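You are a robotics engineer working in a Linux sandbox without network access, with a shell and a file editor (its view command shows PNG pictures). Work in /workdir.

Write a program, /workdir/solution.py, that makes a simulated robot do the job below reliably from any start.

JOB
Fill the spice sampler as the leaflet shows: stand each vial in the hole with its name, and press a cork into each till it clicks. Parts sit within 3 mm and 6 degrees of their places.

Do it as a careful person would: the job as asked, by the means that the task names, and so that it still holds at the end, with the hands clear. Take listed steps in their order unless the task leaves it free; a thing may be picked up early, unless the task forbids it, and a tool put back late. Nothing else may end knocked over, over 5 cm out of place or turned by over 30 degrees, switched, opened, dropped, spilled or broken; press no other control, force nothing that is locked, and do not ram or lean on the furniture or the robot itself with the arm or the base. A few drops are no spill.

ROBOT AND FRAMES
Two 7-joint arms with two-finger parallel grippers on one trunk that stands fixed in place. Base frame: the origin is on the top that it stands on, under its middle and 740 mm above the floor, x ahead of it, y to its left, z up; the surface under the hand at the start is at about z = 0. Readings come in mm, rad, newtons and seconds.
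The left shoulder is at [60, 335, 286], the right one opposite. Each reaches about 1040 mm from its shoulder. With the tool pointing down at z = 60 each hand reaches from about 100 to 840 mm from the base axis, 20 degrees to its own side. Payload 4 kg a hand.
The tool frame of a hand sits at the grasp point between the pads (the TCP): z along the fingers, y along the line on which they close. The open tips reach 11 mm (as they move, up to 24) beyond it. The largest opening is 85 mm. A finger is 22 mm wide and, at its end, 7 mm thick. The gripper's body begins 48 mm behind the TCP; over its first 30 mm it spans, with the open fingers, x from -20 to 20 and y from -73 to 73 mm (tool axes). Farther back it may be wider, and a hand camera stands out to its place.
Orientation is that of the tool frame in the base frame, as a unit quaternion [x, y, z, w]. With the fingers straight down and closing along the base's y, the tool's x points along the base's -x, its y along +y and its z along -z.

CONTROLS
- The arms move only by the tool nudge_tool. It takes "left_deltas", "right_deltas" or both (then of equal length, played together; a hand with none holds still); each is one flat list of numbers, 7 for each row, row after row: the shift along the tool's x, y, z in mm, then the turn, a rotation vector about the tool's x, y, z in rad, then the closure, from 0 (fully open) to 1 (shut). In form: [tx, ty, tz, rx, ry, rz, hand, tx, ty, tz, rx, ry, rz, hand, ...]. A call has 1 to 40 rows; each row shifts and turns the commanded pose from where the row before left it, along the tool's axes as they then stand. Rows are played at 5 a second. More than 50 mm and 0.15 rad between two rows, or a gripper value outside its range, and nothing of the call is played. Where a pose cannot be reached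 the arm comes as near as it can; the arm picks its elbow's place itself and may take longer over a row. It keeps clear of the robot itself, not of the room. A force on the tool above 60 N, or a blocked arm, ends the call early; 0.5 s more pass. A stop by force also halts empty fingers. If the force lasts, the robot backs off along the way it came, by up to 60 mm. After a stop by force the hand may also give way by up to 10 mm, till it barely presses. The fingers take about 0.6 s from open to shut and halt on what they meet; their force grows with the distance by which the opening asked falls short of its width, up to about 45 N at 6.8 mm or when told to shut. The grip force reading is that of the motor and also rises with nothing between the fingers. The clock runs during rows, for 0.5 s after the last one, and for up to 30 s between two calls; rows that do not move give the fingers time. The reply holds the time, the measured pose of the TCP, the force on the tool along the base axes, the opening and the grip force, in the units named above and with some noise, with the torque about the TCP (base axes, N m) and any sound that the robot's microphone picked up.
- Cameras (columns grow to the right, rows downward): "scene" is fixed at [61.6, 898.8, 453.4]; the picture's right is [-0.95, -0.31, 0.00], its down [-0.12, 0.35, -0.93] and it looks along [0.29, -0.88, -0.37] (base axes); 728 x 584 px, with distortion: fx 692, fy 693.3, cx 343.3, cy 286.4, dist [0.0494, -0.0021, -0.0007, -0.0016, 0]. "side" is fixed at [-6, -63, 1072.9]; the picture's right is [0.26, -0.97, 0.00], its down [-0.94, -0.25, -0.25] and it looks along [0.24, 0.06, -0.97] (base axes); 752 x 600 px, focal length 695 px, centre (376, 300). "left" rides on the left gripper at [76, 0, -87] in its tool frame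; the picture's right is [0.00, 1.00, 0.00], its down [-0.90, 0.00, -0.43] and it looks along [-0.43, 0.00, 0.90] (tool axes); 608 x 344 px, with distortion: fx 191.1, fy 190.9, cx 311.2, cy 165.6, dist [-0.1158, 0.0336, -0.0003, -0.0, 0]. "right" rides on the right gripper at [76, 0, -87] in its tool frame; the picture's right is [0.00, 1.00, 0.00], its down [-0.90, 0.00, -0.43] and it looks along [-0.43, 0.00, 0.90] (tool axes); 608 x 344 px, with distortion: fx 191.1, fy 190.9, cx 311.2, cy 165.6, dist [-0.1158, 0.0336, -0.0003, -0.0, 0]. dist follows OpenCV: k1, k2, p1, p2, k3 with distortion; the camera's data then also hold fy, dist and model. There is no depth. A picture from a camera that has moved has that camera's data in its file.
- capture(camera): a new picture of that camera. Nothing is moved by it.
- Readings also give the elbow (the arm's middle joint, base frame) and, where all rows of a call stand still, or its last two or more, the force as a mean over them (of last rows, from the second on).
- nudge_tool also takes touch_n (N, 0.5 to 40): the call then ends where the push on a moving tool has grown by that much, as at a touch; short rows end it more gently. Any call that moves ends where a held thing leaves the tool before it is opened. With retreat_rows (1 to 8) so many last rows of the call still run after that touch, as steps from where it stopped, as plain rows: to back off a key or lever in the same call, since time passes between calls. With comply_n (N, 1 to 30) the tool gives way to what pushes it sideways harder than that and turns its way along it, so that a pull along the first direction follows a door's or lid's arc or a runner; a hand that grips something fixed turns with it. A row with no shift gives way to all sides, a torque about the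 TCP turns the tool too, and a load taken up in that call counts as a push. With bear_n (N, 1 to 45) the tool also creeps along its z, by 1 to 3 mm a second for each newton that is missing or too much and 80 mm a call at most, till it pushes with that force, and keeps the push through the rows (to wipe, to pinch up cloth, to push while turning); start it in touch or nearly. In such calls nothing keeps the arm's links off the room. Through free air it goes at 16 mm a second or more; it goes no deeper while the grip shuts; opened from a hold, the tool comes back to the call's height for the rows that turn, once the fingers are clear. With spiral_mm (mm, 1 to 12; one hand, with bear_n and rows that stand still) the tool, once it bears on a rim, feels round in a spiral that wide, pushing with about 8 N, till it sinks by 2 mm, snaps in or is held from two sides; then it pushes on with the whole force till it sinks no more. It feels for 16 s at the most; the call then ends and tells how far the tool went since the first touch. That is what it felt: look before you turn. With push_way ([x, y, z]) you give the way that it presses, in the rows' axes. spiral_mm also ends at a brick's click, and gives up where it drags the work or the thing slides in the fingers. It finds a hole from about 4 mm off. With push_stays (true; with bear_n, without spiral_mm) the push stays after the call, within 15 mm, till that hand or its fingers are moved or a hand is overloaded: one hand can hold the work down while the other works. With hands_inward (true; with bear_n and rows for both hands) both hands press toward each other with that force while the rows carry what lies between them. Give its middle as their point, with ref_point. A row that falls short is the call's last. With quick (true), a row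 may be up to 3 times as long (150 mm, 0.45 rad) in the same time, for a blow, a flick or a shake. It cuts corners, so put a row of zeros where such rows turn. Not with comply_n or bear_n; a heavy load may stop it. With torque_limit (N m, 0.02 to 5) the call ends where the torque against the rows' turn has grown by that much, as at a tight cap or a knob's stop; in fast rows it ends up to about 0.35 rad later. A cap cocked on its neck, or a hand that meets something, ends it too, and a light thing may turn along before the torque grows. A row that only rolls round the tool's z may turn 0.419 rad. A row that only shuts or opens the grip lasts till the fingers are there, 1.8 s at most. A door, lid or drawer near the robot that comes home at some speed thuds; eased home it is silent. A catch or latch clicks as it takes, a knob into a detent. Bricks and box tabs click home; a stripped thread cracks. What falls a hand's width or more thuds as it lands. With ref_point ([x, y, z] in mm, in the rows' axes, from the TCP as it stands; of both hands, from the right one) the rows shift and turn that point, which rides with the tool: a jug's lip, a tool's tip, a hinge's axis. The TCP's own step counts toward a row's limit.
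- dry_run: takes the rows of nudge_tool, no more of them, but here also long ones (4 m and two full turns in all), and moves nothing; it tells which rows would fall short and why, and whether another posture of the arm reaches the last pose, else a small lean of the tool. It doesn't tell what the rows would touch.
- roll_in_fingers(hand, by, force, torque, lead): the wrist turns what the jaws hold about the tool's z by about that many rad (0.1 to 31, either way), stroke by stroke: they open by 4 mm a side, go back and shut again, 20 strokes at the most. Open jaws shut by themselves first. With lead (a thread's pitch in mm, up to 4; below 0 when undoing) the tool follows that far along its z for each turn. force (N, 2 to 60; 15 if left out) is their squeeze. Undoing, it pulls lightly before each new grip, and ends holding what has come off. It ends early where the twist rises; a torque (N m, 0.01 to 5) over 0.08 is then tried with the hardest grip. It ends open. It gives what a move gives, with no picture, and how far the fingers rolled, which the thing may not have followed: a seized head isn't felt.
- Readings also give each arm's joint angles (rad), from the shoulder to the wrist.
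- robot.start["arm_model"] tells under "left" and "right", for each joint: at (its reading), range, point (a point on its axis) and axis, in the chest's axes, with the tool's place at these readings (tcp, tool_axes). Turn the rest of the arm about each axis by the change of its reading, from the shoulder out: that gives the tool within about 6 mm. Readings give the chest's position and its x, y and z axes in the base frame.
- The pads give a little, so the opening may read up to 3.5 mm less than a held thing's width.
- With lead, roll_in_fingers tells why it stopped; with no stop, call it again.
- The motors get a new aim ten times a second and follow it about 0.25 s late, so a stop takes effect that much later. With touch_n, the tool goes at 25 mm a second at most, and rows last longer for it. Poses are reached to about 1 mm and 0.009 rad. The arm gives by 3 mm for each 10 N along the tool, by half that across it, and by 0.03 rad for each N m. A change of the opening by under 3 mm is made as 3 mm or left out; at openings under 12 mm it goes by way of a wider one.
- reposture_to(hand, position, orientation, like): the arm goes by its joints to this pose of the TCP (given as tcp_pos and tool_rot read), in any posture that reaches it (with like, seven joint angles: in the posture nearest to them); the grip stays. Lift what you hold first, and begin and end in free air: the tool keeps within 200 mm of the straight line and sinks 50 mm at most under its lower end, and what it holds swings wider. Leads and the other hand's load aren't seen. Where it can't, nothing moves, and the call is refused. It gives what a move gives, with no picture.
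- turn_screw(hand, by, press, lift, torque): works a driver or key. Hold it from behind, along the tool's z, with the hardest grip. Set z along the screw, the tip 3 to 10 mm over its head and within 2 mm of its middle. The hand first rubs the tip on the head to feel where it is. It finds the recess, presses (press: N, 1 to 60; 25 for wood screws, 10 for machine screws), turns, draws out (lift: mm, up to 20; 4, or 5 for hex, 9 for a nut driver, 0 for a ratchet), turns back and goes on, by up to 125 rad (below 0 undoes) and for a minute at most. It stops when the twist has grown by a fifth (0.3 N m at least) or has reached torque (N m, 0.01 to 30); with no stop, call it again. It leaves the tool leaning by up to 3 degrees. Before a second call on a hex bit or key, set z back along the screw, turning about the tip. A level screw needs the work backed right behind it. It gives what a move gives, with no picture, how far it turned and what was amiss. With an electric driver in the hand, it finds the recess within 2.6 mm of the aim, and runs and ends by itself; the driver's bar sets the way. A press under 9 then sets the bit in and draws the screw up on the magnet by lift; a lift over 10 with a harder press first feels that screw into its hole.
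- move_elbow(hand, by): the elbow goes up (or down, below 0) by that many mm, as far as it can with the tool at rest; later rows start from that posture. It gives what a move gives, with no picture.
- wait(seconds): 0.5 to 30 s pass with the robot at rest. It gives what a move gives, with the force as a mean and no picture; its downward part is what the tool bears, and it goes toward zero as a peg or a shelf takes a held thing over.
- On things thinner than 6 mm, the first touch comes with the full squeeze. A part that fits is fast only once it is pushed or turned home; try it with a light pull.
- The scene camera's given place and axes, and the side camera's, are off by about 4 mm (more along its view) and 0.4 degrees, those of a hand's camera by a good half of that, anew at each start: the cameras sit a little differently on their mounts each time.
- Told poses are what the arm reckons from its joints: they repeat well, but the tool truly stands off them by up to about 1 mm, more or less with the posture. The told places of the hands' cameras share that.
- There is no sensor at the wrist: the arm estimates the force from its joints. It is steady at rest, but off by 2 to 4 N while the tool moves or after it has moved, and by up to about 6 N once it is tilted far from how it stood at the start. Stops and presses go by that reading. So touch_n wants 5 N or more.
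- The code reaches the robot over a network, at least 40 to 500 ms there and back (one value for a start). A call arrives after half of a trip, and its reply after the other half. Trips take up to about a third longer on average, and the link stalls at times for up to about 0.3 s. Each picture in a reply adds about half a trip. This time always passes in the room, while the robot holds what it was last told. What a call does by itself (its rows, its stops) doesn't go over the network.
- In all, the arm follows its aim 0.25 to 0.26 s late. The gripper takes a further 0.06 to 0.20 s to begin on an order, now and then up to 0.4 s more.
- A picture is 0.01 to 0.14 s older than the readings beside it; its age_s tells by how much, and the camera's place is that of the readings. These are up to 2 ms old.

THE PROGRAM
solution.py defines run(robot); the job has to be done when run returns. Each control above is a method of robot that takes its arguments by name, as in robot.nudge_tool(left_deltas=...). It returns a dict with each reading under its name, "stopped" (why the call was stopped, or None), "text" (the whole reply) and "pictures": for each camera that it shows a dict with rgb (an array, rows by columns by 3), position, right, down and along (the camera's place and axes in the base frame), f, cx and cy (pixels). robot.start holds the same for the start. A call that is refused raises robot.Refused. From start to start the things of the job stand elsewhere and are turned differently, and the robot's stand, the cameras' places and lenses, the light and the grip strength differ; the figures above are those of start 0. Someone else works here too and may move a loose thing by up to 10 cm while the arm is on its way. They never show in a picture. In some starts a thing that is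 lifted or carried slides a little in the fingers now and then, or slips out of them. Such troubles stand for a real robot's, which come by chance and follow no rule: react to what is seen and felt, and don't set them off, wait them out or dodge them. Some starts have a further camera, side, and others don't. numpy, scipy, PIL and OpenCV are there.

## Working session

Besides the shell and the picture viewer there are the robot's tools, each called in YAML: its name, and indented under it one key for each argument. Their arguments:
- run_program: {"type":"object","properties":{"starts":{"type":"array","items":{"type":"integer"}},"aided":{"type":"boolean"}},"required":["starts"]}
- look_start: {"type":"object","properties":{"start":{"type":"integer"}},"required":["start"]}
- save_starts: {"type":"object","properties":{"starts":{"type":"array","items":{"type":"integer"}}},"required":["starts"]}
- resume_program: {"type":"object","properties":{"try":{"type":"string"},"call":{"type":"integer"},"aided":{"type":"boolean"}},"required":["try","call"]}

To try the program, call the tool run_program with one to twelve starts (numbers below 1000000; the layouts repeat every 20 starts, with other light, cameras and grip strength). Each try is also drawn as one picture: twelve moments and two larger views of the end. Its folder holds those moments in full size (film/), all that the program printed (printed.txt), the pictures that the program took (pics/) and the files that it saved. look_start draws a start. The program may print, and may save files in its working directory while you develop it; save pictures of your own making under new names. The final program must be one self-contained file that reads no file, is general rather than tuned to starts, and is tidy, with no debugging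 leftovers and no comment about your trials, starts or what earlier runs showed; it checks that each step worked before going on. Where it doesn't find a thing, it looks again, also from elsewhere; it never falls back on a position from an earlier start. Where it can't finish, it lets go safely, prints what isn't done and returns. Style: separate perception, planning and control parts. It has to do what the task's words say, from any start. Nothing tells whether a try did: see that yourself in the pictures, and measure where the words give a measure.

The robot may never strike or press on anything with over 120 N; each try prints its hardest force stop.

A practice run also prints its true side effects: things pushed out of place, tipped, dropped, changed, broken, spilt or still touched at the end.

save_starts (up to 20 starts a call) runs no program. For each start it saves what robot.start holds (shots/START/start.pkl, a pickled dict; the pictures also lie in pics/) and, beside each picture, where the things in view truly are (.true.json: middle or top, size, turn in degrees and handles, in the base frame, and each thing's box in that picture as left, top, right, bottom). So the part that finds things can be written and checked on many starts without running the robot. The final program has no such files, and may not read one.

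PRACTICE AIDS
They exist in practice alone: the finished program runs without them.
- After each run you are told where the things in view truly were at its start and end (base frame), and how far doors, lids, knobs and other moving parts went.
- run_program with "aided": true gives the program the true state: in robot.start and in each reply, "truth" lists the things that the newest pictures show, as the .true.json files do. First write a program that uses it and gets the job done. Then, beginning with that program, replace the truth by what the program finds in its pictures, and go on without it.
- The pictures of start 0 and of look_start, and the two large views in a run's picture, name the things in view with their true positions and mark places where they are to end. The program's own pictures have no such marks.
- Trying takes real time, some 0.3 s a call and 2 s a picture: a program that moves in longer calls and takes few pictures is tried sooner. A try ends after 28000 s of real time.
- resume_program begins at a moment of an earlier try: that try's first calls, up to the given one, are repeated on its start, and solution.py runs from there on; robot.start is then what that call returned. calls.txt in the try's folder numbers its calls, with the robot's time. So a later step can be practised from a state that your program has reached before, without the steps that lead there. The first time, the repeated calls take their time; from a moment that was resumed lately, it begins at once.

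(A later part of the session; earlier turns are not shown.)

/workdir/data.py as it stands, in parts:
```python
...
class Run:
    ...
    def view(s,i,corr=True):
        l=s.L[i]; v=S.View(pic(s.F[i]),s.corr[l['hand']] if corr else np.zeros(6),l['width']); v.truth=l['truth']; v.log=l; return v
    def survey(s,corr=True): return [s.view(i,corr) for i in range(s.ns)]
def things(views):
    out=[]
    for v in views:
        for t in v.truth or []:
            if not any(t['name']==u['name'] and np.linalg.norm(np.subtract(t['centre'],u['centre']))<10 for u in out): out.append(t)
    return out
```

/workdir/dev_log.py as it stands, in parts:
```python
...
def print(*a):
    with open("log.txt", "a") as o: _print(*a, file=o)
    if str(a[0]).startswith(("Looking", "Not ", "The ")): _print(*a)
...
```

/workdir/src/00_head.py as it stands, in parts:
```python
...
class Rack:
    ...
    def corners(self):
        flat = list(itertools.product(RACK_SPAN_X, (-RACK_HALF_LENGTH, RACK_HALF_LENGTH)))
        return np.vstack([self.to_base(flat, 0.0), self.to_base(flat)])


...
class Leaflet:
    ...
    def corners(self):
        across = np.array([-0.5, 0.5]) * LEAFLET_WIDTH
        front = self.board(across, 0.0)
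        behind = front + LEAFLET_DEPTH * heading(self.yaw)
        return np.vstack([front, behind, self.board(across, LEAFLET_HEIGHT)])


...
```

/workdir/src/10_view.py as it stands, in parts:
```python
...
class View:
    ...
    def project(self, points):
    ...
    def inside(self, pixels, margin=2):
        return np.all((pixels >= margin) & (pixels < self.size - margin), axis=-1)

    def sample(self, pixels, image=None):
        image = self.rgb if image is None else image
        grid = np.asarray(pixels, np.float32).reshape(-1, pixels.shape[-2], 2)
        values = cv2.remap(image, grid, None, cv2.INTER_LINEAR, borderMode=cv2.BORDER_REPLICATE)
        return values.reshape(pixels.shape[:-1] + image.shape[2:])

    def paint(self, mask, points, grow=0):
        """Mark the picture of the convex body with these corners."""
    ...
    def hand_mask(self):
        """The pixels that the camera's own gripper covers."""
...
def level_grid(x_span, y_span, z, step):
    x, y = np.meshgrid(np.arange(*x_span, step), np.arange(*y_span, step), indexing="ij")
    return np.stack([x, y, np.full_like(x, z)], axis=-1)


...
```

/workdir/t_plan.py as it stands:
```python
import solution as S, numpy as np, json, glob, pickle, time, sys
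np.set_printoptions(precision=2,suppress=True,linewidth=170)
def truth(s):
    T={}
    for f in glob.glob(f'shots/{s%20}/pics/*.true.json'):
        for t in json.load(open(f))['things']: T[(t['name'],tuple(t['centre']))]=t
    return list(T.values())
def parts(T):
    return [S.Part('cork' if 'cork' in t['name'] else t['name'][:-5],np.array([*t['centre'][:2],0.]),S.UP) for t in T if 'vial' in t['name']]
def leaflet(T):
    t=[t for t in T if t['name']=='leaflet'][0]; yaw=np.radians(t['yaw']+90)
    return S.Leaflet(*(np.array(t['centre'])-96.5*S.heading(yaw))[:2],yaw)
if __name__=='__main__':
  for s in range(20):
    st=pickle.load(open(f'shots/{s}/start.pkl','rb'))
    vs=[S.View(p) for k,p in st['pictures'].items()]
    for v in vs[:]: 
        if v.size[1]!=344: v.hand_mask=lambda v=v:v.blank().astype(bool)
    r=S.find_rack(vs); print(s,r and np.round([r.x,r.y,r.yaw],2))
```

```bash
cd /workdir; cat data.py dev_log.py dev_truth.py t_room.py; ls runs; ls runs/008_start1 | head -30
```

```text
import json,glob,cv2,numpy as np, solution as S
np.set_printoptions(precision=2,suppress=True,linewidth=190)
def pic(f):
    d=json.load(open(f[:-4]+'.json')); d['rgb']=cv2.imread(f)[...,::-1]; return d
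def P(p): return p and S.Part(p[0],np.array(p[1]),np.array(p[2]))
class Run:
    def __init__(s,d):
        s.d=d; s.L=[json.loads(l) for l in open(d+'/looks.jsonl')]
        s.F=[f for f in sorted(glob.glob(d+'/pics/*.png'),key=lambda f:int(f.split('/')[-1].split('_')[0])) if not f.split('/')[-1].startswith('000')]
        s.corr={h:np.array([l['corr'] for l in s.L if l['hand']==h][-1]) for h in S.HANDS}
        r=s.L[-1]['rack']; s.rack=r and S.Rack(*r,tuple(S.NAME_COLOURS))
        s.ns=next((i for i,l in enumerate(s.L) if l['tag'] not in('<listcomp>','views_from')),len(s.L))
    def view(s,i,corr=True):
        l=s.L[i]; v=S.View(pic(s.F[i]),s.corr[l['hand']] if corr else np.zeros(6),l['width']); v.truth=l['truth']; v.log=l; return v
    def survey(s,corr=True): return [s.view(i,corr) for i in range(s.ns)]
def things(views):
    out=[]
    for v in views:
        for t in v.truth or []:
            if not any(t['name']==u['name'] and np.linalg.norm(np.subtract(t['centre'],u['centre']))<10 for u in out): out.append(t)
    return out


# ---- dev logging ----
import json, sys, time
np.set_printoptions(precision=1, suppress=True, linewidth=200)
_look, _play0 = Arm.look, Arm._play
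_N = [0]
_print = print
def print(*a):
    with open("log.txt", "a") as o: _print(*a, file=o)
    if str(a[0]).startswith(("Looking", "Not ", "The ")): _print(*a)
def _logged_look(self):
    r = self.robot.capture(camera=self.hand)
    v = View(r["pictures"][self.hand], self.correction, self.width)
    v.truth = r.get("truth")
    f = sys._getframe(1); tag = f.f_code.co_name
    part = f.f_locals.get("part")
    P = lambda p: p and [p.name, np.asarray(p.foot).tolist(), np.asarray(p.axis).tolist()]
    with open("looks.jsonl", "a") as o:
        o.write(json.dumps(dict(n=_N[0], hand=self.hand, width=self.width, corr=list(self.correction), tag=tag, truth=v.truth,
                                pos=self.position.tolist(), axes=self.axes.tolist(), held=P(self.held), part=P(part),
                                loose=[P(p) for p in _JOB[0].scene.loose], placed=[P(p) for p in _JOB[0].scene.placed],
                                rack=_JOB[0].scene.rack and [_JOB[0].scene.rack.x, _JOB[0].scene.rack.y, _JOB[0].scene.rack.yaw])) + "\n")
    _N[0] += 1
    _LAST[0] = v
    return v
Arm.look = _logged_look
_LAST = [None]
_read0 = Arm._read
def _logged_read(self, reply):
    _read0(self, reply)
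    f = sys._getframe(1); names = []
    while f and len(names) < 4:
        if f.f_code.co_name not in ("_play", "<genexpr>"): names.append(f.f_code.co_name)
        f = f.f_back
    extra = [l for l in reply["text"].split("\n") if l and not l.startswith(("left joints", "right joints", "left_", "right_", "chest", "time_s"))]
    print(f"  t={reply['time_s']:.0f} n{_N[0]} {self.hand[0]} {names[0]}<{names[1]} {self.position} w{self.width} F{reply[self.hand+'_contact_force']}",
          ("load %s" % self.load.foot) if self.held else "", "|".join(e[:90] for e in extra))
Arm._read = _logged_read
_JOB = [None]
_init0 = Job.__init__
def _init(self, robot):
    _JOB[0] = self; _init0(self, robot)
Job.__init__ = _init
_pick0 = Job.pick
def _pick(self, arm, part, transfer, way):
    print("PICK", part.name, part.foot, np.round(part.axis, 2).tolist(), arm.hand, "grip", np.degrees(transfer.grip[3:]), "release", np.degrees(transfer.release[3:]), "to", transfer.target.foot, "q", np.round(arm.joints, 2).tolist())
    return _pick0(self, arm, part, transfer, way)
Job.pick = _pick
_gb0 = Job.get_bearings
def _gb(self):
    _gb0(self)
    print("RACK", self.scene.rack, "\nROOM", self.scene.room, "\nCORR", [a.correction for a in self.arms.values()])
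    print("PARTS", [(p.name, p.foot.round(1).tolist(), round(p.score, 2)) for p in self.scene.loose])
Job.get_bearings = _gb


# ---- dev truth stub ----
def _things(views):
    T = {}
    for v in views:
        for t in v.truth or []:
            T[(t["name"], round(t["centre"][0] / 8), round(t["centre"][1] / 8))] = t
    out = []
    for t in T.values():
        if not any(t["name"] == u["name"] and np.linalg.norm(np.subtract(t["centre"], u["centre"])) < 10 for u in out): out.append(t)
    return out
def _part(t):
    name = "cork" if "cork" in t["name"] else t["name"][:-5]
    p = Part(name, np.zeros(3), UP)
    p.foot = np.array([*t["centre"][:2], t["foot_top_z"][0]], float)
    if t["tilt"] > 10:
        p.name = "junk " + name; p.foot[2] = 0
    return p
def find_room(views, rack):
    t = [t for t in _things(views) if t["name"] == "leaflet"][0]; yaw = np.radians(t["yaw"] + 90)
    wall = rack.y - 545; back = rack.x + 405
    boxes = tuple(((t["centre"][0] - 45, t["centre"][1] - 45, 0), (t["centre"][0] + 45, t["centre"][1] + 45, 145)) for t in _things(views) if "canister" in t["name"])
    return Room(wall, back, wall + 1215, Leaflet(*(np.array(t["centre"]) - 96.5 * heading(yaw))[:2], yaw), boxes)
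def find_parts(views, scene):
    ps = [_part(t) for t in _things(views) if "vial" in t["name"]]
    scene.loose = [p for p in ps if p.foot[2] < 4]
    for p in ps:
        if p.foot[2] >= 4 and not any(np.linalg.norm(p.foot - q.foot) < 10 for q in scene.placed): scene.placed.append(p)
    for t in _things(views):
        if "vial" in t["name"] and t["tilt"] > 10: print("JUNK", t)
    job = _JOB[0]
    for p in scene.loose:
        if p.name.startswith("junk") and not any(np.linalg.norm(p.foot - q) < 10 for q in _SEEN):
            _SEEN.append(p.foot)
            arm = job.arms["left" if p.foot[1] > 0 else "right"]
            job.views_from(arm, [look_pose(p.foot, y, CLOSE_HEIGHT) for y in SIDE[arm.hand] * np.array([1.0, 2.6, 4.2])])
            if p.name == "junk cork":
                holes = job.empty_holes("cork")[-1:]
            else:
                holes = [scene.rack.names.index(p.name[5:])]
                scene.placed.append(scene.goal(p.name[5:], holes[0]))
            for h in holes:
                scene.placed.append(scene.goal("cork", h)); job.clicked.add(h)
_SEEN = []
def refit_part(views, part, scene):
    for t in _things(views):
        if "vial" in t["name"]:
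            p = _part(t)
            if p.name == part.name and np.linalg.norm(p.foot - part.foot) < 15: return p
def refit_held(view, held, position, axes, scene):
    load = held.moved(position, axes)
    for t in _things([view]):
        if "vial" in t["name"] and np.linalg.norm(t["centre"] - load.middle) < 20 and ("cork" in t["name"]) == held.is_cork:
            print("HELD", held.name, "true-believed", t["centre"] - load.middle, "tilt", t["tilt"])
    return held
def covered(view, scene, load):
    mask = view.hand_mask().astype(np.uint8)
    for p in scene.loose + scene.placed + [load]: view.paint(mask, part_points(p), 2)
    return mask.astype(bool)
from data import *
import sys,time
from t_plan import leaflet
ims=[]
for d in sys.argv[1:]:
    r=Run(d); vs=r.survey(); T=things(vs); L=leaflet(T); c=[t['centre'] for t in T if t['name'].startswith('lemon')][0]
    for V in ([r.view(i,False) for i in range(9)],vs):
        t=time.time(); room=S.find_room(V,r.rack); l=room.leaflet
        print(d[-7:],'wall %.0f back %.0f left %.0f'%(room.right_wall-(c[1]-185),room.back_wall-(c[0]+63),room.left_edge-(c[1]-185+1215)),'leaf',np.array([l.x-L.x,l.y-L.y,np.degrees(l.yaw-L.yaw)]).round(0),[(np.r_[a[:2]-c[:2],b[:2]-c[:2]]).tolist() for a,b in room.boxes],'%.1f'%(time.time()-t))
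    g=S.level_grid((-40,900),(-820,900),0.,4.); m=S.mosaic(vs,g)[0].copy()
    px=lambda p:(int((p[1]+820)/4),int((p[0]+40)/4))
    for a,b in room.boxes: cv2.rectangle(m,px(a),px(b),(255,0,0),1)
    cv2.rectangle(m,px((-30,room.right_wall)),px((room.back_wall,room.left_edge)),(0,255,0),1)
    cv2.line(m,px(l.corners()[0]),px(l.corners()[1]),(0,0,255),1)
    ims.append(m[::-1,::-1])
while len(ims)%4: ims.append(ims[0]*0)
cv2.imwrite('v/a.png',np.vstack([np.hstack(ims[i:i+4]) for i in range(0,len(ims),4)])[...,::-1])
002_start0
003_start0
004_start0
005_start0
006_start0
007_start0
007_start8
008_start1
008_start11
008_start14
008_start16
008_start18
008_start2
008_start3
008_start4
008_start5
008_start6
008_start7
008_start9
calls.txt
film
film.png
log.txt
looks.jsonl
pics
printed.txt
solution.py
```

```bash
cd /workdir; export OMP_NUM_THREADS=1; cat mont.py; python3 - <<'E'
from data import *
r=Run('runs/008_start1')
for i,l in enumerate(r.L): print(i,l['tag'],l['hand'][0],np.round(l['pos']),round(l['width']),l['part'] and l['part'][0],l['held'] and l['held'][0],r.F[i].split('/')[-1])
for t in things(r.survey()): print(t)
E
python3 mont.py v/a.png 3 1 $(ls runs/008_start1/pics/*.png | grep -v /000 | head -15)
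```

```text
import sys,cv2,numpy as np
def mont(files,cols,out,scale=1.0,label=True):
    ims=[cv2.imread(f) for f in files]
    h=max(i.shape[0] for i in ims); w=max(i.shape[1] for i in ims)
    rows=(len(ims)+cols-1)//cols
    W,H=int(w*scale),int(h*scale)
    M=np.zeros((rows*H,cols*W,3),np.uint8)
    for k,(f,i) in enumerate(zip(files,ims)):
        i=cv2.resize(i,None,fx=scale,fy=scale,interpolation=cv2.INTER_AREA if scale<1 else cv2.INTER_CUBIC)[:H,:W]
        if label: cv2.putText(i,f[-32:],(3,12),0,0.4,(0,255,255),1)
        M[k//cols*H:k//cols*H+i.shape[0],k%cols*W:k%cols*W+i.shape[1]]=i
    cv2.imwrite(out,M)
if __name__=='__main__':
    mont(sys.argv[4:],int(sys.argv[2]),sys.argv[1],float(sys.argv[3]))
0 views_from r [ 310. -369.  220.] 85 None None 009_right.png
1 views_from r [ 310. -233.  220.] 85 None None 012_right.png
2 views_from r [310. -95. 220.] 85 None None 015_right.png
3 views_from r [311.  42. 219.] 85 None None 019_right.png
4 views_from l [310. 560. 220.] 85 None None 025_left.png
5 views_from l [310. 410. 220.] 85 None None 028_left.png
6 views_from l [309. 260. 220.] 85 None None 031_left.png
7 views_from l [308. 110. 219.] 85 None None 035_left.png
8 views_from l [307. -40. 219.] 85 None None 038_left.png
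9 views_from l [305.  59. 150.] 85 None None 044_left.png
10 views_from l [230. 200. 149.] 85 None None 048_left.png
11 views_from l [256.  68. 150.] 85 None None 051_left.png
12 views_from r [305. -18. 149.] 85 None None 057_right.png
13 views_from r [230. 201. 149.] 85 None None 061_right.png
14 views_from r [256. 154. 149.] 85 None None 064_right.png
15 check_place l [242. 301. 147.] 42 fennel None 072_left.png
16 check_place l [243. 300.  81.] 42 fennel None 074_left.png
17 pick l [243. 300.  81.] 30 fennel fennel 077_left.png
18 lower_into_rack l [286. 254. 126.] 30 None fennel 083_left.png
19 check_place l [351. 298. 149.] 42 cardamom None 091_left.png
20 check_place l [351. 297.  82.] 42 cardamom None 094_left.png
21 pick l [351. 297.  82.] 30 cardamom cardamom 096_left.png
22 lower_into_rack l [286. 206. 127.] 30 None cardamom 102_left.png
23 check_place l [408. 466. 146.] 43 cacao None 110_left.png
24 check_place l [407. 465.  81.] 42 cacao None 113_left.png
25 pick l [408. 465.  82.] 30 cacao cacao 115_left.png
26 lower_into_rack l [286. 157. 127.] 30 None cacao 121_left.png
27 check_place r [143. 309. 150.] 42 hibiscus None 133_right.png
28 check_place r [144. 309.  81.] 42 hibiscus None 135_right.png
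29 pick r [144. 309.  81.] 30 hibiscus hibiscus 137_right.png
30 lower_into_rack r [290. 106. 127.] 30 None hibiscus 143_right.png
31 check_place l [234. 635. 148.] 42 cinnamon None 154_left.png
32 check_place l [234. 635.  83.] 42 cinnamon None 156_left.png
33 pick l [234. 635.  83.] 30 cinnamon cinnamon 158_left.png
34 lower_into_rack l [286.  63. 129.] 30 None cinnamon 164_left.png
35 check_place l [166. 586. 217.] 42 chilli None 172_left.png
36 check_place l [167. 586.  82.] 42 chilli None 174_left.png
37 pick l [167. 586.  82.] 30 chilli chilli 177_left.png
38 lower_into_rack l [284.  16. 128.] 30 None chilli 182_left.png
39 check_place l [425. 333. 150.] 42 pea flower None 190_left.png
40 check_place l [426. 332.  82.] 42 pea flower None 194_left.png
41 pick l [426. 332.  82.] 30 pea flower pea flower 196_left.png
42 views_from r [ 309. -325.  220.] 42 None None 202_right.png
43 views_from r [ 309. -202.  220.] 42 None None 205_right.png
44 views_from r [309. -81. 220.] 42 None None 208_right.png
45 views_from r [308.  40. 219.] 42 None None 212_right.png
46 views_from l [309. 560. 220.] 0 None None 217_left.png
47 views_from l [310. 410. 220.] 0 None None 220_left.png
48 views_from l [310. 260. 220.] 0 None None 223_left.png
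49 views_from l [310. 110. 220.] 0 None None 226_left.png
50 views_from l [310. -40. 220.] 0 None None 229_left.png
51 views_from l [509. 417. 150.] 0 None None 233_left.png
52 views_from l [449. 402. 150.] 0 None None 236_left.png
53 views_from l [465. 343. 151.] 0 None None 239_left.png
54 check_place l [336. 116. 147.] 44 cork None 243_left.png
55 check_place l [337. 117.  32.] 44 cork None 246_left.png
56 pick l [337. 117.  32.] 31 cork cork 248_left.png
57 lower_into_rack l [285. 255. 141.] 31 None cork 253_left.png
58 check_place r [194. 176. 146.] 45 cork None 269_right.png
59 check_place r [194. 176.  31.] 45 cork None 272_right.png
60 pick r [194. 176.  31.] 31 cork cork 274_right.png
61 lower_into_rack r [284. 206. 138.] 31 None cork 279_right.png
62 check_place l [341. -12. 145.] 44 cork None 297_left.png
63 check_place l [341. -11.  30.] 44 cork None 300_left.png
64 pick l [342. -11.  30.] 32 cork cork 302_left.png
65 lower_into_rack l [287. 160. 138.] 32 None cork 307_left.png
66 check_place r [133. 171. 144.] 44 cork None 324_right.png
67 check_place r [134. 172.  29.] 44 cork None 326_right.png
68 pick r [134. 172.  30.] 32 cork cork 328_right.png
69 lower_into_rack r [285. 110. 137.] 32 None cork 334_right.png
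70 check_place r [ 422. -110.  146.] 44 cork None 349_right.png
71 check_place r [ 422. -110.   31.] 44 cork None 351_right.png
72 pick r [ 422. -110.   31.] 32 cork cork 353_right.png
73 lower_into_rack r [284.  61. 139.] 32 None cork 358_right.png
74 check_place l [ 167. -145.  148.] 44 cork None 375_left.png
75 check_place l [ 168. -146.   32.] 44 cork None 377_left.png
76 pick l [ 168. -146.   33.] 32 cork cork 379_left.png
77 lower_into_rack l [286.  14. 140.] 32 None cork 385_left.png
{'name': 'fennel vial', 'centre': [240.0, 301.0, 44.0], 'size': [30.0, 30.0, 88.0], 'yaw': -82.0, 'tilt': 0, 'foot_top_z': [0.0, 88.0]}
{'name': 'cardamom vial', 'centre': [350.0, 297.0, 44.0], 'size': [30.0, 30.0, 88.0], 'yaw': 125.0, 'tilt': 0, 'foot_top_z': [0.0, 88.0]}
{'name': 'cacao vial', 'centre': [407.0, 466.0, 44.0], 'size': [30.0, 30.0, 88.0], 'yaw': -96.0, 'tilt': 0, 'foot_top_z': [0.0, 88.0]}
{'name': 'hibiscus vial', 'centre': [136.0, 308.0, 44.0], 'size': [30.0, 30.0, 88.0], 'yaw': 102.0, 'tilt': 0, 'foot_top_z': [0.0, 88.0]}
{'name': 'cinnamon vial', 'centre': [235.0, 634.0, 44.0], 'size': [30.0, 30.0, 88.0], 'yaw': -7.0, 'tilt': 0, 'foot_top_z': [0.0, 88.0]}
{'name': 'chilli vial', 'centre': [166.0, 585.0, 44.0], 'size': [30.0, 30.0, 88.0], 'yaw': 18.0, 'tilt': 0, 'foot_top_z': [0.0, 88.0]}
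{'name': 'pea flower vial', 'centre': [426.0, 332.0, 44.0], 'size': [30.0, 30.0, 88.0], 'yaw': 93.0, 'tilt': 0, 'foot_top_z': [0.0, 88.0]}
{'name': 'vial cork', 'centre': [195.0, 176.0, 13.0], 'size': [32.0, 32.0, 25.0], 'yaw': 28.0, 'tilt': 0, 'foot_top_z': [0.0, 25.0]}
{'name': 'vial cork', 'centre': [134.0, 172.0, 13.0], 'size': [32.0, 32.0, 25.0], 'yaw': -60.0, 'tilt': 0, 'foot_top_z': [0.0, 25.0]}
{'name': 'vial cork', 'centre': [423.0, -109.0, 13.0], 'size': [32.0, 32.0, 25.0], 'yaw': -76.0, 'tilt': 0, 'foot_top_z': [0.0, 25.0]}
{'name': 'vial cork', 'centre': [340.0, -12.0, 13.0], 'size': [32.0, 32.0, 25.0], 'yaw': 77.0, 'tilt': 0, 'foot_top_z': [0.0, 25.0]}
{'name': 'vial cork', 'centre': [337.0, 116.0, 13.0], 'size': [32.0, 32.0, 25.0], 'yaw': -32.0, 'tilt': 0, 'foot_top_z': [0.0, 25.0]}
{'name': 'vial cork', 'centre': [167.0, -146.0, 13.0], 'size': [32.0, 32.0, 25.0], 'yaw': 145.0, 'tilt': 0, 'foot_top_z': [0.0, 25.0]}
{'name': 'vial cork', 'centre': [381.0, -257.0, 13.0], 'size': [32.0, 32.0, 25.0], 'yaw': -179.0, 'tilt': 0, 'foot_top_z': [0.0, 25.0]}
{'name': 'chamomile canister', 'centre': [627.0, -420.0, 72.0], 'size': [90.0, 90.0, 143.0], 'yaw': -78.0, 'tilt': 0, 'foot_top_z': [0.0, 143.0]}
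{'name': 'lemongrass canister', 'centre': [632.0, -310.0, 72.0], 'size': [90.0, 90.0, 143.0], 'yaw': -95.0, 'tilt': 0, 'foot_top_z': [0.0, 143.0]}
{'name': 'leaflet', 'centre': [588.0, 110.0, 133.0], 'size': [420.0, 193.0, 265.0], 'yaw': -90.0, 'tilt': 0, 'foot_top_z': [0.0, 265.0]}
```

View /workdir/v/a.png

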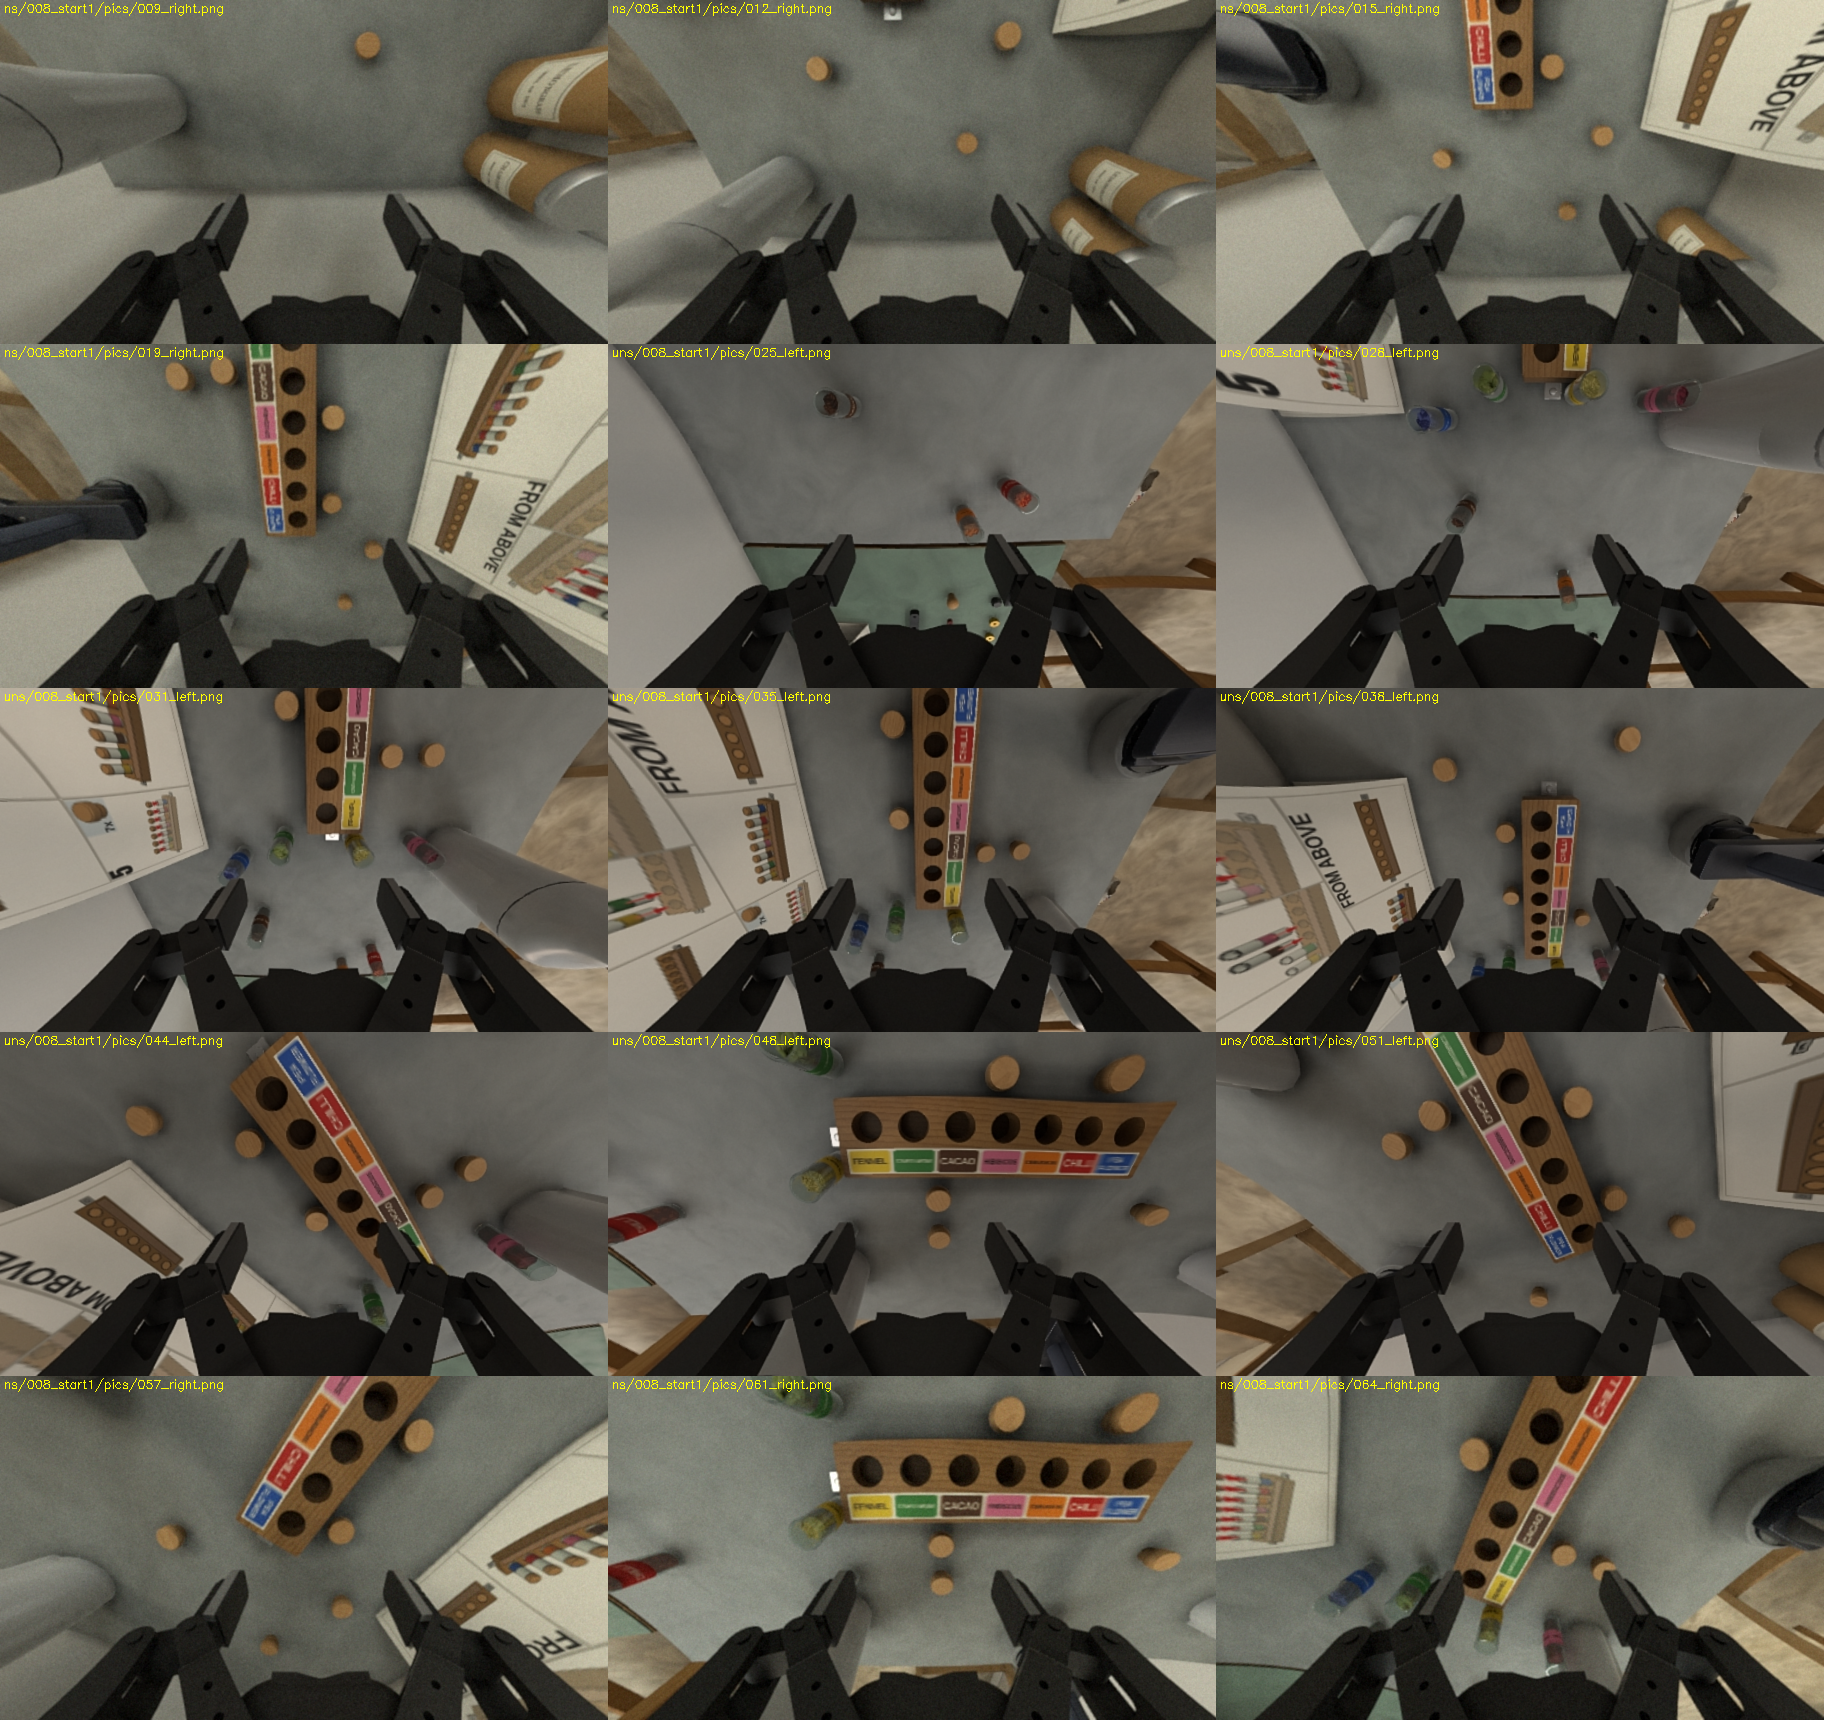

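```bash
cd /workdir; export OMP_NUM_THREADS=1; python3 - <<'E'
from data import *
r=Run('runs/008_start1')
ids=[15,16,17,18,23,24,25,26,39,40,51,52,53,54,55,56,57,69]
ims=[cv2.resize(cv2.imread(r.F[i])[:280,160:460],None,fx=1.0,fy=1.0) for i in ids]
W=np.vstack([np.hstack(ims[k:k+6]) for k in range(0,18,6)])
cv2.imwrite('v/a.png',np.clip(W*1.4,0,255).astype(np.uint8))
E
```

```text
(no output)
```

View /workdir/v/a.png

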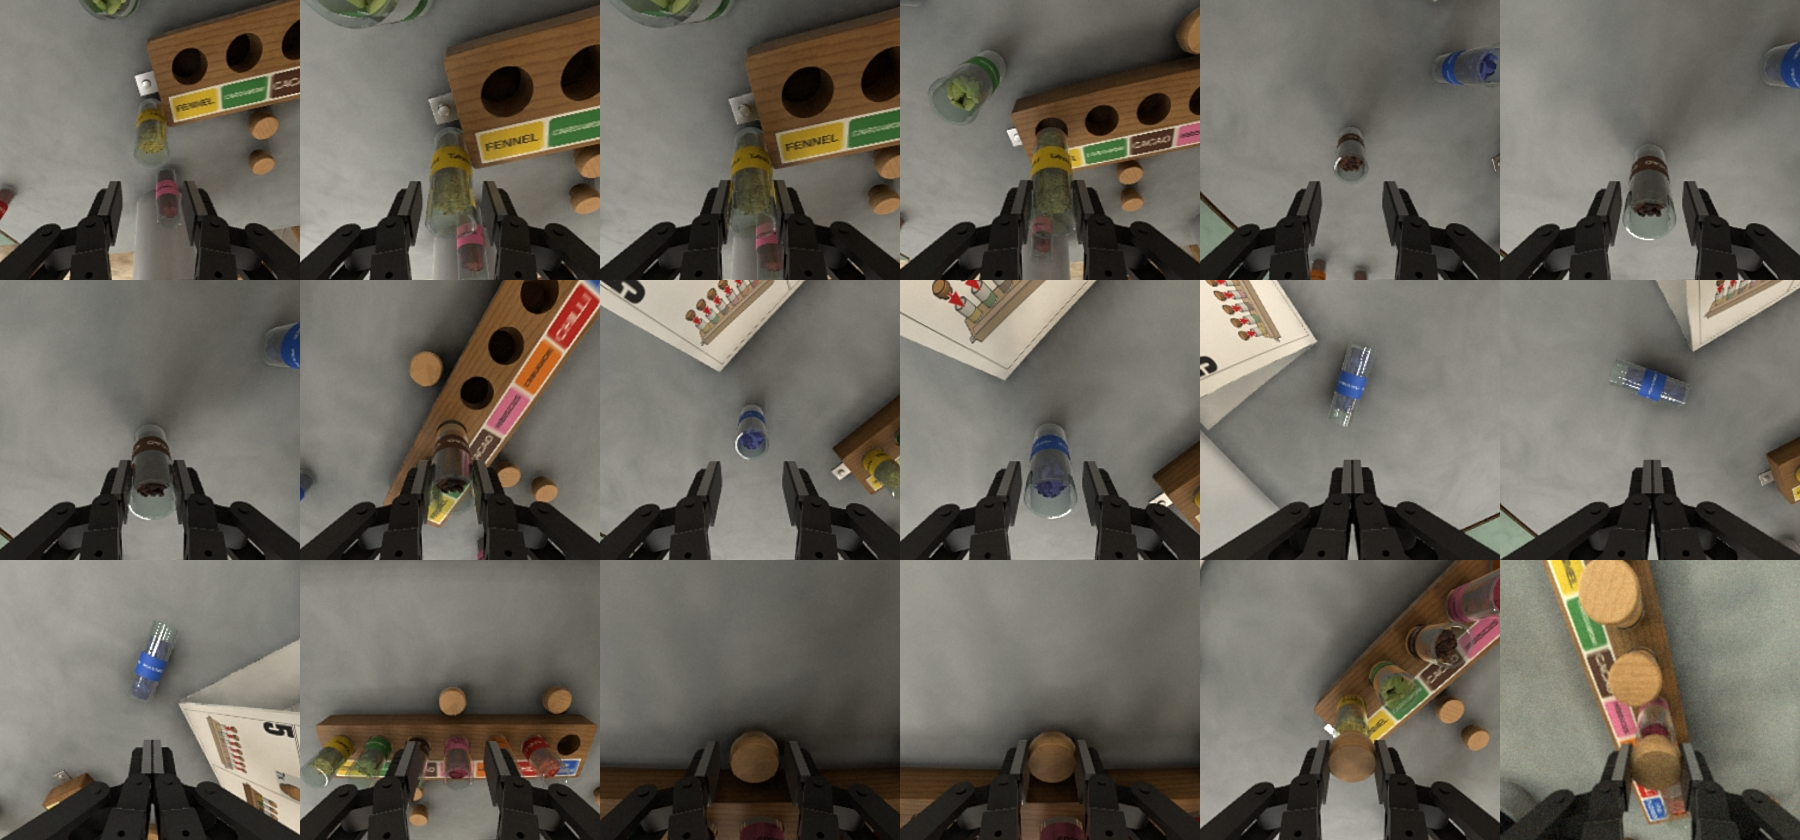

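```bash
cd /workdir; export OMP_NUM_THREADS=1; cat > t_col.py <<'E'
from data import *
import glob,pickle
import matplotlib; matplotlib.use('Agg'); import matplotlib.pyplot as plt
E
python3 -c "import matplotlib" ; cat > t_col.py <<'E'
from data import *
import glob,pickle
out={}
def feats(v,r):
    logs=np.log(cv2.GaussianBlur(v.rgb,(0,0),0.6)+10); light=logs.mean(2); tint=logs-light[...,None]
    g=S.level_grid((90,500),(-430,600),0.,10.); px=v.project(g); ok=v.inside(px)&(((g-v.position)@v.axes[2])>20)
    m=v.paint(v.hand_mask().astype(np.uint8),r.rack.corners(),3)
    ok&=v.sample(px,m.astype(np.float32))<0.01
    t0=np.median(v.sample(px,tint)[ok],0); l0=np.median(v.sample(px,light)[ok])
    return np.dstack([tint-t0,light-l0]).astype(np.float32),t0,l0,px[ok]
for d in sorted(glob.glob('runs/00[78]_*')):
    r=Run(d); T0=[]
    for i,l in enumerate(r.L):
        if l['tag'] in('pick','lower_into_rack'): continue
        v=r.view(i); F,t0,l0,tp=feats(v,r); hm=v.hand_mask().astype(np.float32); T0.append((l['hand'],*t0,l0))
        def add(k,pts):
            px=v.project(pts); ok=v.inside(px)&(v.sample(px,hm)<0.01)
            if ok.sum(): out.setdefault(k,[]).append(np.c_[v.sample(px,F)[ok],np.full(ok.sum(),len(T0))])
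        out.setdefault('table',[]).append(np.c_[v.sample(tp[::20],F),np.zeros(len(tp[::20]))])
        for t in v.truth:
            if 'vial' not in t['name'] or t['foot_top_z'][0]>1 or t['tilt']>3: continue
            c=np.array([*t['centre'][:2],0.]); dv=v.position-c
            if np.linalg.norm(dv)>400: continue
            a=np.arctan2(dv[1],dv[0])+np.linspace(-.6,.6,5); ring=np.c_[np.cos(a),np.sin(a),0*a]
            el=np.hypot(*dv[:2])/dv[2]
            disc=np.array([[0,0,0],[5,0,0],[-5,0,0],[0,5,0],[0,-5,0]])
            if 'cork' in t['name']:
                add('cork top',c+disc*1.5+25*S.UP)
                if el>.6: add('cork side',c+16*ring+19*S.UP)
            else:
                n=t['name'][:-5]
                if el>.25:
                    add(n+' band',np.vstack([c+15*ring+z*S.UP for z in(36,44)]))
                    add(n+' low',np.vstack([c+11.8*ring+z*S.UP for z in(14,)]))
                    add(n+' high',np.vstack([c+11.8*ring+z*S.UP for z in(64,)]))
                add(n+' top',c+disc+69*S.UP)
    for h in S.HANDS: 
        a=np.array([t[1:] for t in T0 if t[0]==h]); print(d[-7:],h,a.mean(0),a.std(0))
out={k:np.vstack(x) for k,x in out.items()}; pickle.dump(out,open('col.pkl','wb'))
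for k in sorted(out):
    x=out[k]; a=(x[:,0]-x[:,1])/2**.5; b=(x[:,0]+x[:,1]-2*x[:,2])/6**.5
    ang=np.degrees(np.arctan2(b,a)); m=np.degrees(np.arctan2(np.median(b),np.median(a))); ang=m+(ang-m+180)%360-180
    q=(10,50,90)
    print('%-16s n%6d hue'%(k,len(x)),np.percentile(ang,q).round(),'sat',np.percentile(np.hypot(a,b),q),'light',np.percentile(x[:,3],q))
E
time python3 t_col.py
```

```text
_start0 left [-0.03  0.01  0.02  4.95] [0.   0.   0.   0.09]
_start0 right [-0.02  0.01  0.02  4.72] [0.   0.   0.   0.05]
_start8 left [ 0.04  0.01 -0.05  4.59] [0.01 0.   0.01 0.09]
_start8 right [ 0.02  0.02 -0.04  4.53] [0.01 0.   0.01 0.07]
_start1 left [ 0.03  0.02 -0.04  4.57] [0.   0.   0.01 0.1 ]
_start1 right [ 0.02  0.04 -0.06  4.69] [0.   0.   0.   0.08]
start11 left [ 0.02  0.03 -0.05  4.58] [0.01 0.   0.01 0.15]
start11 right [ 0.05  0.03 -0.08  4.85] [0.01 0.   0.01 0.11]
start14 left [ 0.02  0.03 -0.04  4.68] [0.   0.   0.   0.08]
start14 right [ 0.06  0.01 -0.07  4.68] [0.   0.   0.   0.06]
start16 left [ 0.02  0.01 -0.03  4.53] [0.01 0.   0.01 0.08]
start16 right [ 0.07  0.01 -0.08  4.55] [0.   0.   0.   0.07]
start18 left [ 0.03  0.03 -0.06  4.51] [0.   0.   0.   0.08]
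start18 right [ 0.06  0.02 -0.08  4.59] [0.   0.   0.   0.11]
_start2 left [-0.    0.03 -0.02  4.71] [0.   0.   0.01 0.09]
_start2 right [ 0.03  0.02 -0.05  4.57] [0.   0.   0.   0.05]
_start3 left [ 0.    0.   -0.    4.45] [0.   0.   0.   0.09]
_start3 right [-0.03  0.01  0.03  4.5 ] [0.   0.   0.   0.06]Traceback (most recent call last):
  File "<string>", line 1, in <module>
    import matplotlib
ModuleNotFoundError: No module named 'matplotlib'
numpy/_core/fromnumeric.py:3860: RuntimeWarning: Mean of empty slice.
  return _methods._mean(a, axis=axis, dtype=dtype,
numpy/_core/_methods.py:136: RuntimeWarning: invalid value encountered in divide
  ret = um.true_divide(
numpy/_core/_methods.py:144: RuntimeWarning: invalid value encountered in divide
  ret = ret.dtype.type(ret / rcount)
Traceback (most recent call last):
  File "/workdir/t_col.py", line 19, in <module>
    out.setdefault('table',[]).append(np.c_[v.sample(tp[::20],F),np.zeros(len(tp[::20]))])
                                            ~~~~~~~~^^^^^^^^^^^^
  File "/workdir/solution.py", line 311, in sample
    grid = np.asarray(pixels, np.float32).reshape(-1, pixels.shape[-2], 2)
ValueError: cannot reshape array of size 0 into shape (0,2)

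real	0m12.725s
user	0m11.735s
sys	0m0.583s
```

```bash
cd /workdir; export OMP_NUM_THREADS=1; sed -i 's/(90,500),(-430,600)/(0,550),(-500,700)/; s/^    for h in S.HANDS: /    for h in ():/' t_col.py; time python3 t_col.py
```

```text
cacao band       n  1107 hue [50. 53. 57.] sat [0.18 0.28 0.4 ] light [-1.12 -0.79 -0.49]
cacao high       n   521 hue [47. 63. 87.] sat [0.01 0.04 0.12] light [-0.76 -0.61 -0.35]
cacao low        n   586 hue [ 46.  66. 110.] sat [0.01 0.03 0.09] light [-0.75 -0.58 -0.31]
cacao top        n   532 hue [43. 51. 67.] sat [0.05 0.12 0.25] light [-1.03 -0.64 -0.42]
cardamom band    n   995 hue [135. 143. 148.] sat [0.25 0.34 0.43] light [-0.93 -0.67 -0.22]
cardamom high    n   457 hue [ 93. 108. 120.] sat [0.05 0.11 0.22] light [-0.66 -0.48 -0.18]
cardamom low     n   519 hue [100. 123. 147.] sat [0.05 0.08 0.15] light [-0.67 -0.47 -0.17]
cardamom top     n   495 hue [ 97. 103. 112.] sat [0.15 0.25 0.39] light [-0.54 -0.26 -0.06]
chilli band      n  1190 hue [33. 35. 37.] sat [0.49 0.72 0.99] light [-0.98 -0.68 -0.29]
chilli high      n   516 hue [35. 40. 45.] sat [0.1  0.26 0.34] light [-0.66 -0.53 -0.18]
chilli low       n   637 hue [33. 40. 46.] sat [0.1  0.18 0.25] light [-0.68 -0.54 -0.17]
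chilli top       n   570 hue [39. 43. 48.] sat [0.28 0.48 0.83] light [-0.62 -0.37 -0.16]
cinnamon band    n  1383 hue [60. 65. 67.] sat [0.65 0.93 1.07] light [-0.87 -0.58 -0.12]
cinnamon high    n   611 hue [46. 52. 59.] sat [0.08 0.19 0.29] light [-0.67 -0.46 -0.13]
cinnamon low     n   715 hue [49. 55. 64.] sat [0.07 0.13 0.38] light [-0.71 -0.46 -0.15]
cinnamon top     n   626 hue [51. 55. 58.] sat [0.19 0.35 0.6 ] light [-0.51 -0.34 -0.14]
cork side        n  2899 hue [63. 64. 66.] sat [0.35 0.41 0.46] light [-0.7  -0.32  0.02]
cork top         n  5372 hue [63. 65. 66.] sat [0.38 0.42 0.45] light [-0.11  0.04  0.13]
fennel band      n   964 hue [79. 81. 83.] sat [0.66 0.9  1.05] light [-0.85 -0.52 -0.29]
fennel high      n   446 hue [75. 85. 90.] sat [0.08 0.2  0.3 ] light [-0.62 -0.46 -0.33]
fennel low       n   494 hue [65. 81. 91.] sat [0.09 0.16 0.42] light [-0.68 -0.47 -0.2 ]
fennel top       n   467 hue [82. 84. 90.] sat [0.23 0.32 0.46] light [-0.4  -0.22 -0.08]
hibiscus band    n  1324 hue [ 6. 10. 15.] sat [0.33 0.4  0.43] light [-0.48 -0.3   0.13]
hibiscus high    n   594 hue [17. 28. 43.] sat [0.04 0.12 0.21] light [-0.72 -0.54 -0.2 ]
hibiscus low     n   731 hue [ 9. 27. 50.] sat [0.03 0.07 0.21] light [-0.74 -0.55 -0.13]
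hibiscus top     n   614 hue [13. 18. 29.] sat [0.14 0.26 0.56] light [-0.69 -0.48 -0.27]
pea flower band  n  1377 hue [-114. -111. -107.] sat [0.37 0.52 0.71] light [-0.84 -0.58 -0.18]
pea flower high  n   610 hue [-106.  -99.  -46.] sat [0.03 0.1  0.15] light [-0.62 -0.49 -0.16]
pea flower low   n   740 hue [-113. -104.  -78.] sat [0.03 0.08 0.16] light [-0.67 -0.48 -0.2 ]
pea flower top   n   604 hue [-102.  -97.  -91.] sat [0.12 0.23 0.41] light [-0.61 -0.35 -0.15]
table            n 58902 hue [-106.   58.  218.] sat [0.   0.01 0.05] light [-0.23  0.    0.18]
real	0m16.408s
user	0m15.297s
sys	0m0.865s
```

```bash
cd /workdir; export OMP_NUM_THREADS=1; cat > t_moves.py <<'E'
from data import *
import sys
for d in sys.argv[1:]:
    r=Run(d); known=things([type('V',(),dict(truth=l['truth'])) for l in r.L[:r.ns]]); seen=set()
    for i,l in enumerate(r.L[r.ns:],r.ns):
        for t in l['truth'] or []:
            if 'vial' in t['name'] and t['foot_top_z'][0]<2 and not any(t['name']==u['name'] and np.linalg.norm(np.subtract(t['centre'],u['centre']))<8 for u in known):
                known.append(t); p=l['part']
                print(d[-7:],i,l['tag'],t['name'],t['centre'],'tilt',t['tilt'],'target',p and (p[0],np.round(p[1])),'prev',r.L[i-1]['tag'],r.L[i-1]['held'] and r.L[i-1]['held'][0],np.round(r.L[i-1]['pos']))
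E
python3 t_moves.py runs/00[78]_*; grep -h -B3 "slipped" runs/008_*/log.txt | cut -c1-220
```

```text
_start1 42 views_from pea flower vial [486.0, 380.0, 15.0] tilt 90 target None prev pick pea flower [426. 332.  82.]
_start2 48 check_place vial cork [473.0, -191.0, 13.0] tilt 0 target ('cork', array([ 405., -149.,    0.])) prev check_place None [ 404. -149.  147.]
_start3 56 check_place vial cork [530.0, -289.0, 13.0] tilt 0 target ('cork', array([ 456., -251.,    0.])) prev check_place None [ 455. -251.  146.]
_start5 52 check_place vial cork [144.0, -106.0, 13.0] tilt 0 target ('cork', array([ 185., -197.,    0.])) prev check_place None [ 184. -195.  143.]
  t=266 n40 l feel_to<pick [426.  331.8  81.9] w42.4 F[0.3, 1.9, 2.5]  
  t=268 n41 l shut<pick [426.3 332.1  82.4] w30.0 F[0.5, 2.4, 3.3]  
  t=270 n42 l go<rise [426.1 331.7 187.9] w0.0 F[0.2, 0.9, 1.2] load [426.  331.5 105.5] stopped in row 5 (left hand): the held thing left the tool; the commanded pose is now the 
Looking again: the part slipped out of the fingers
```

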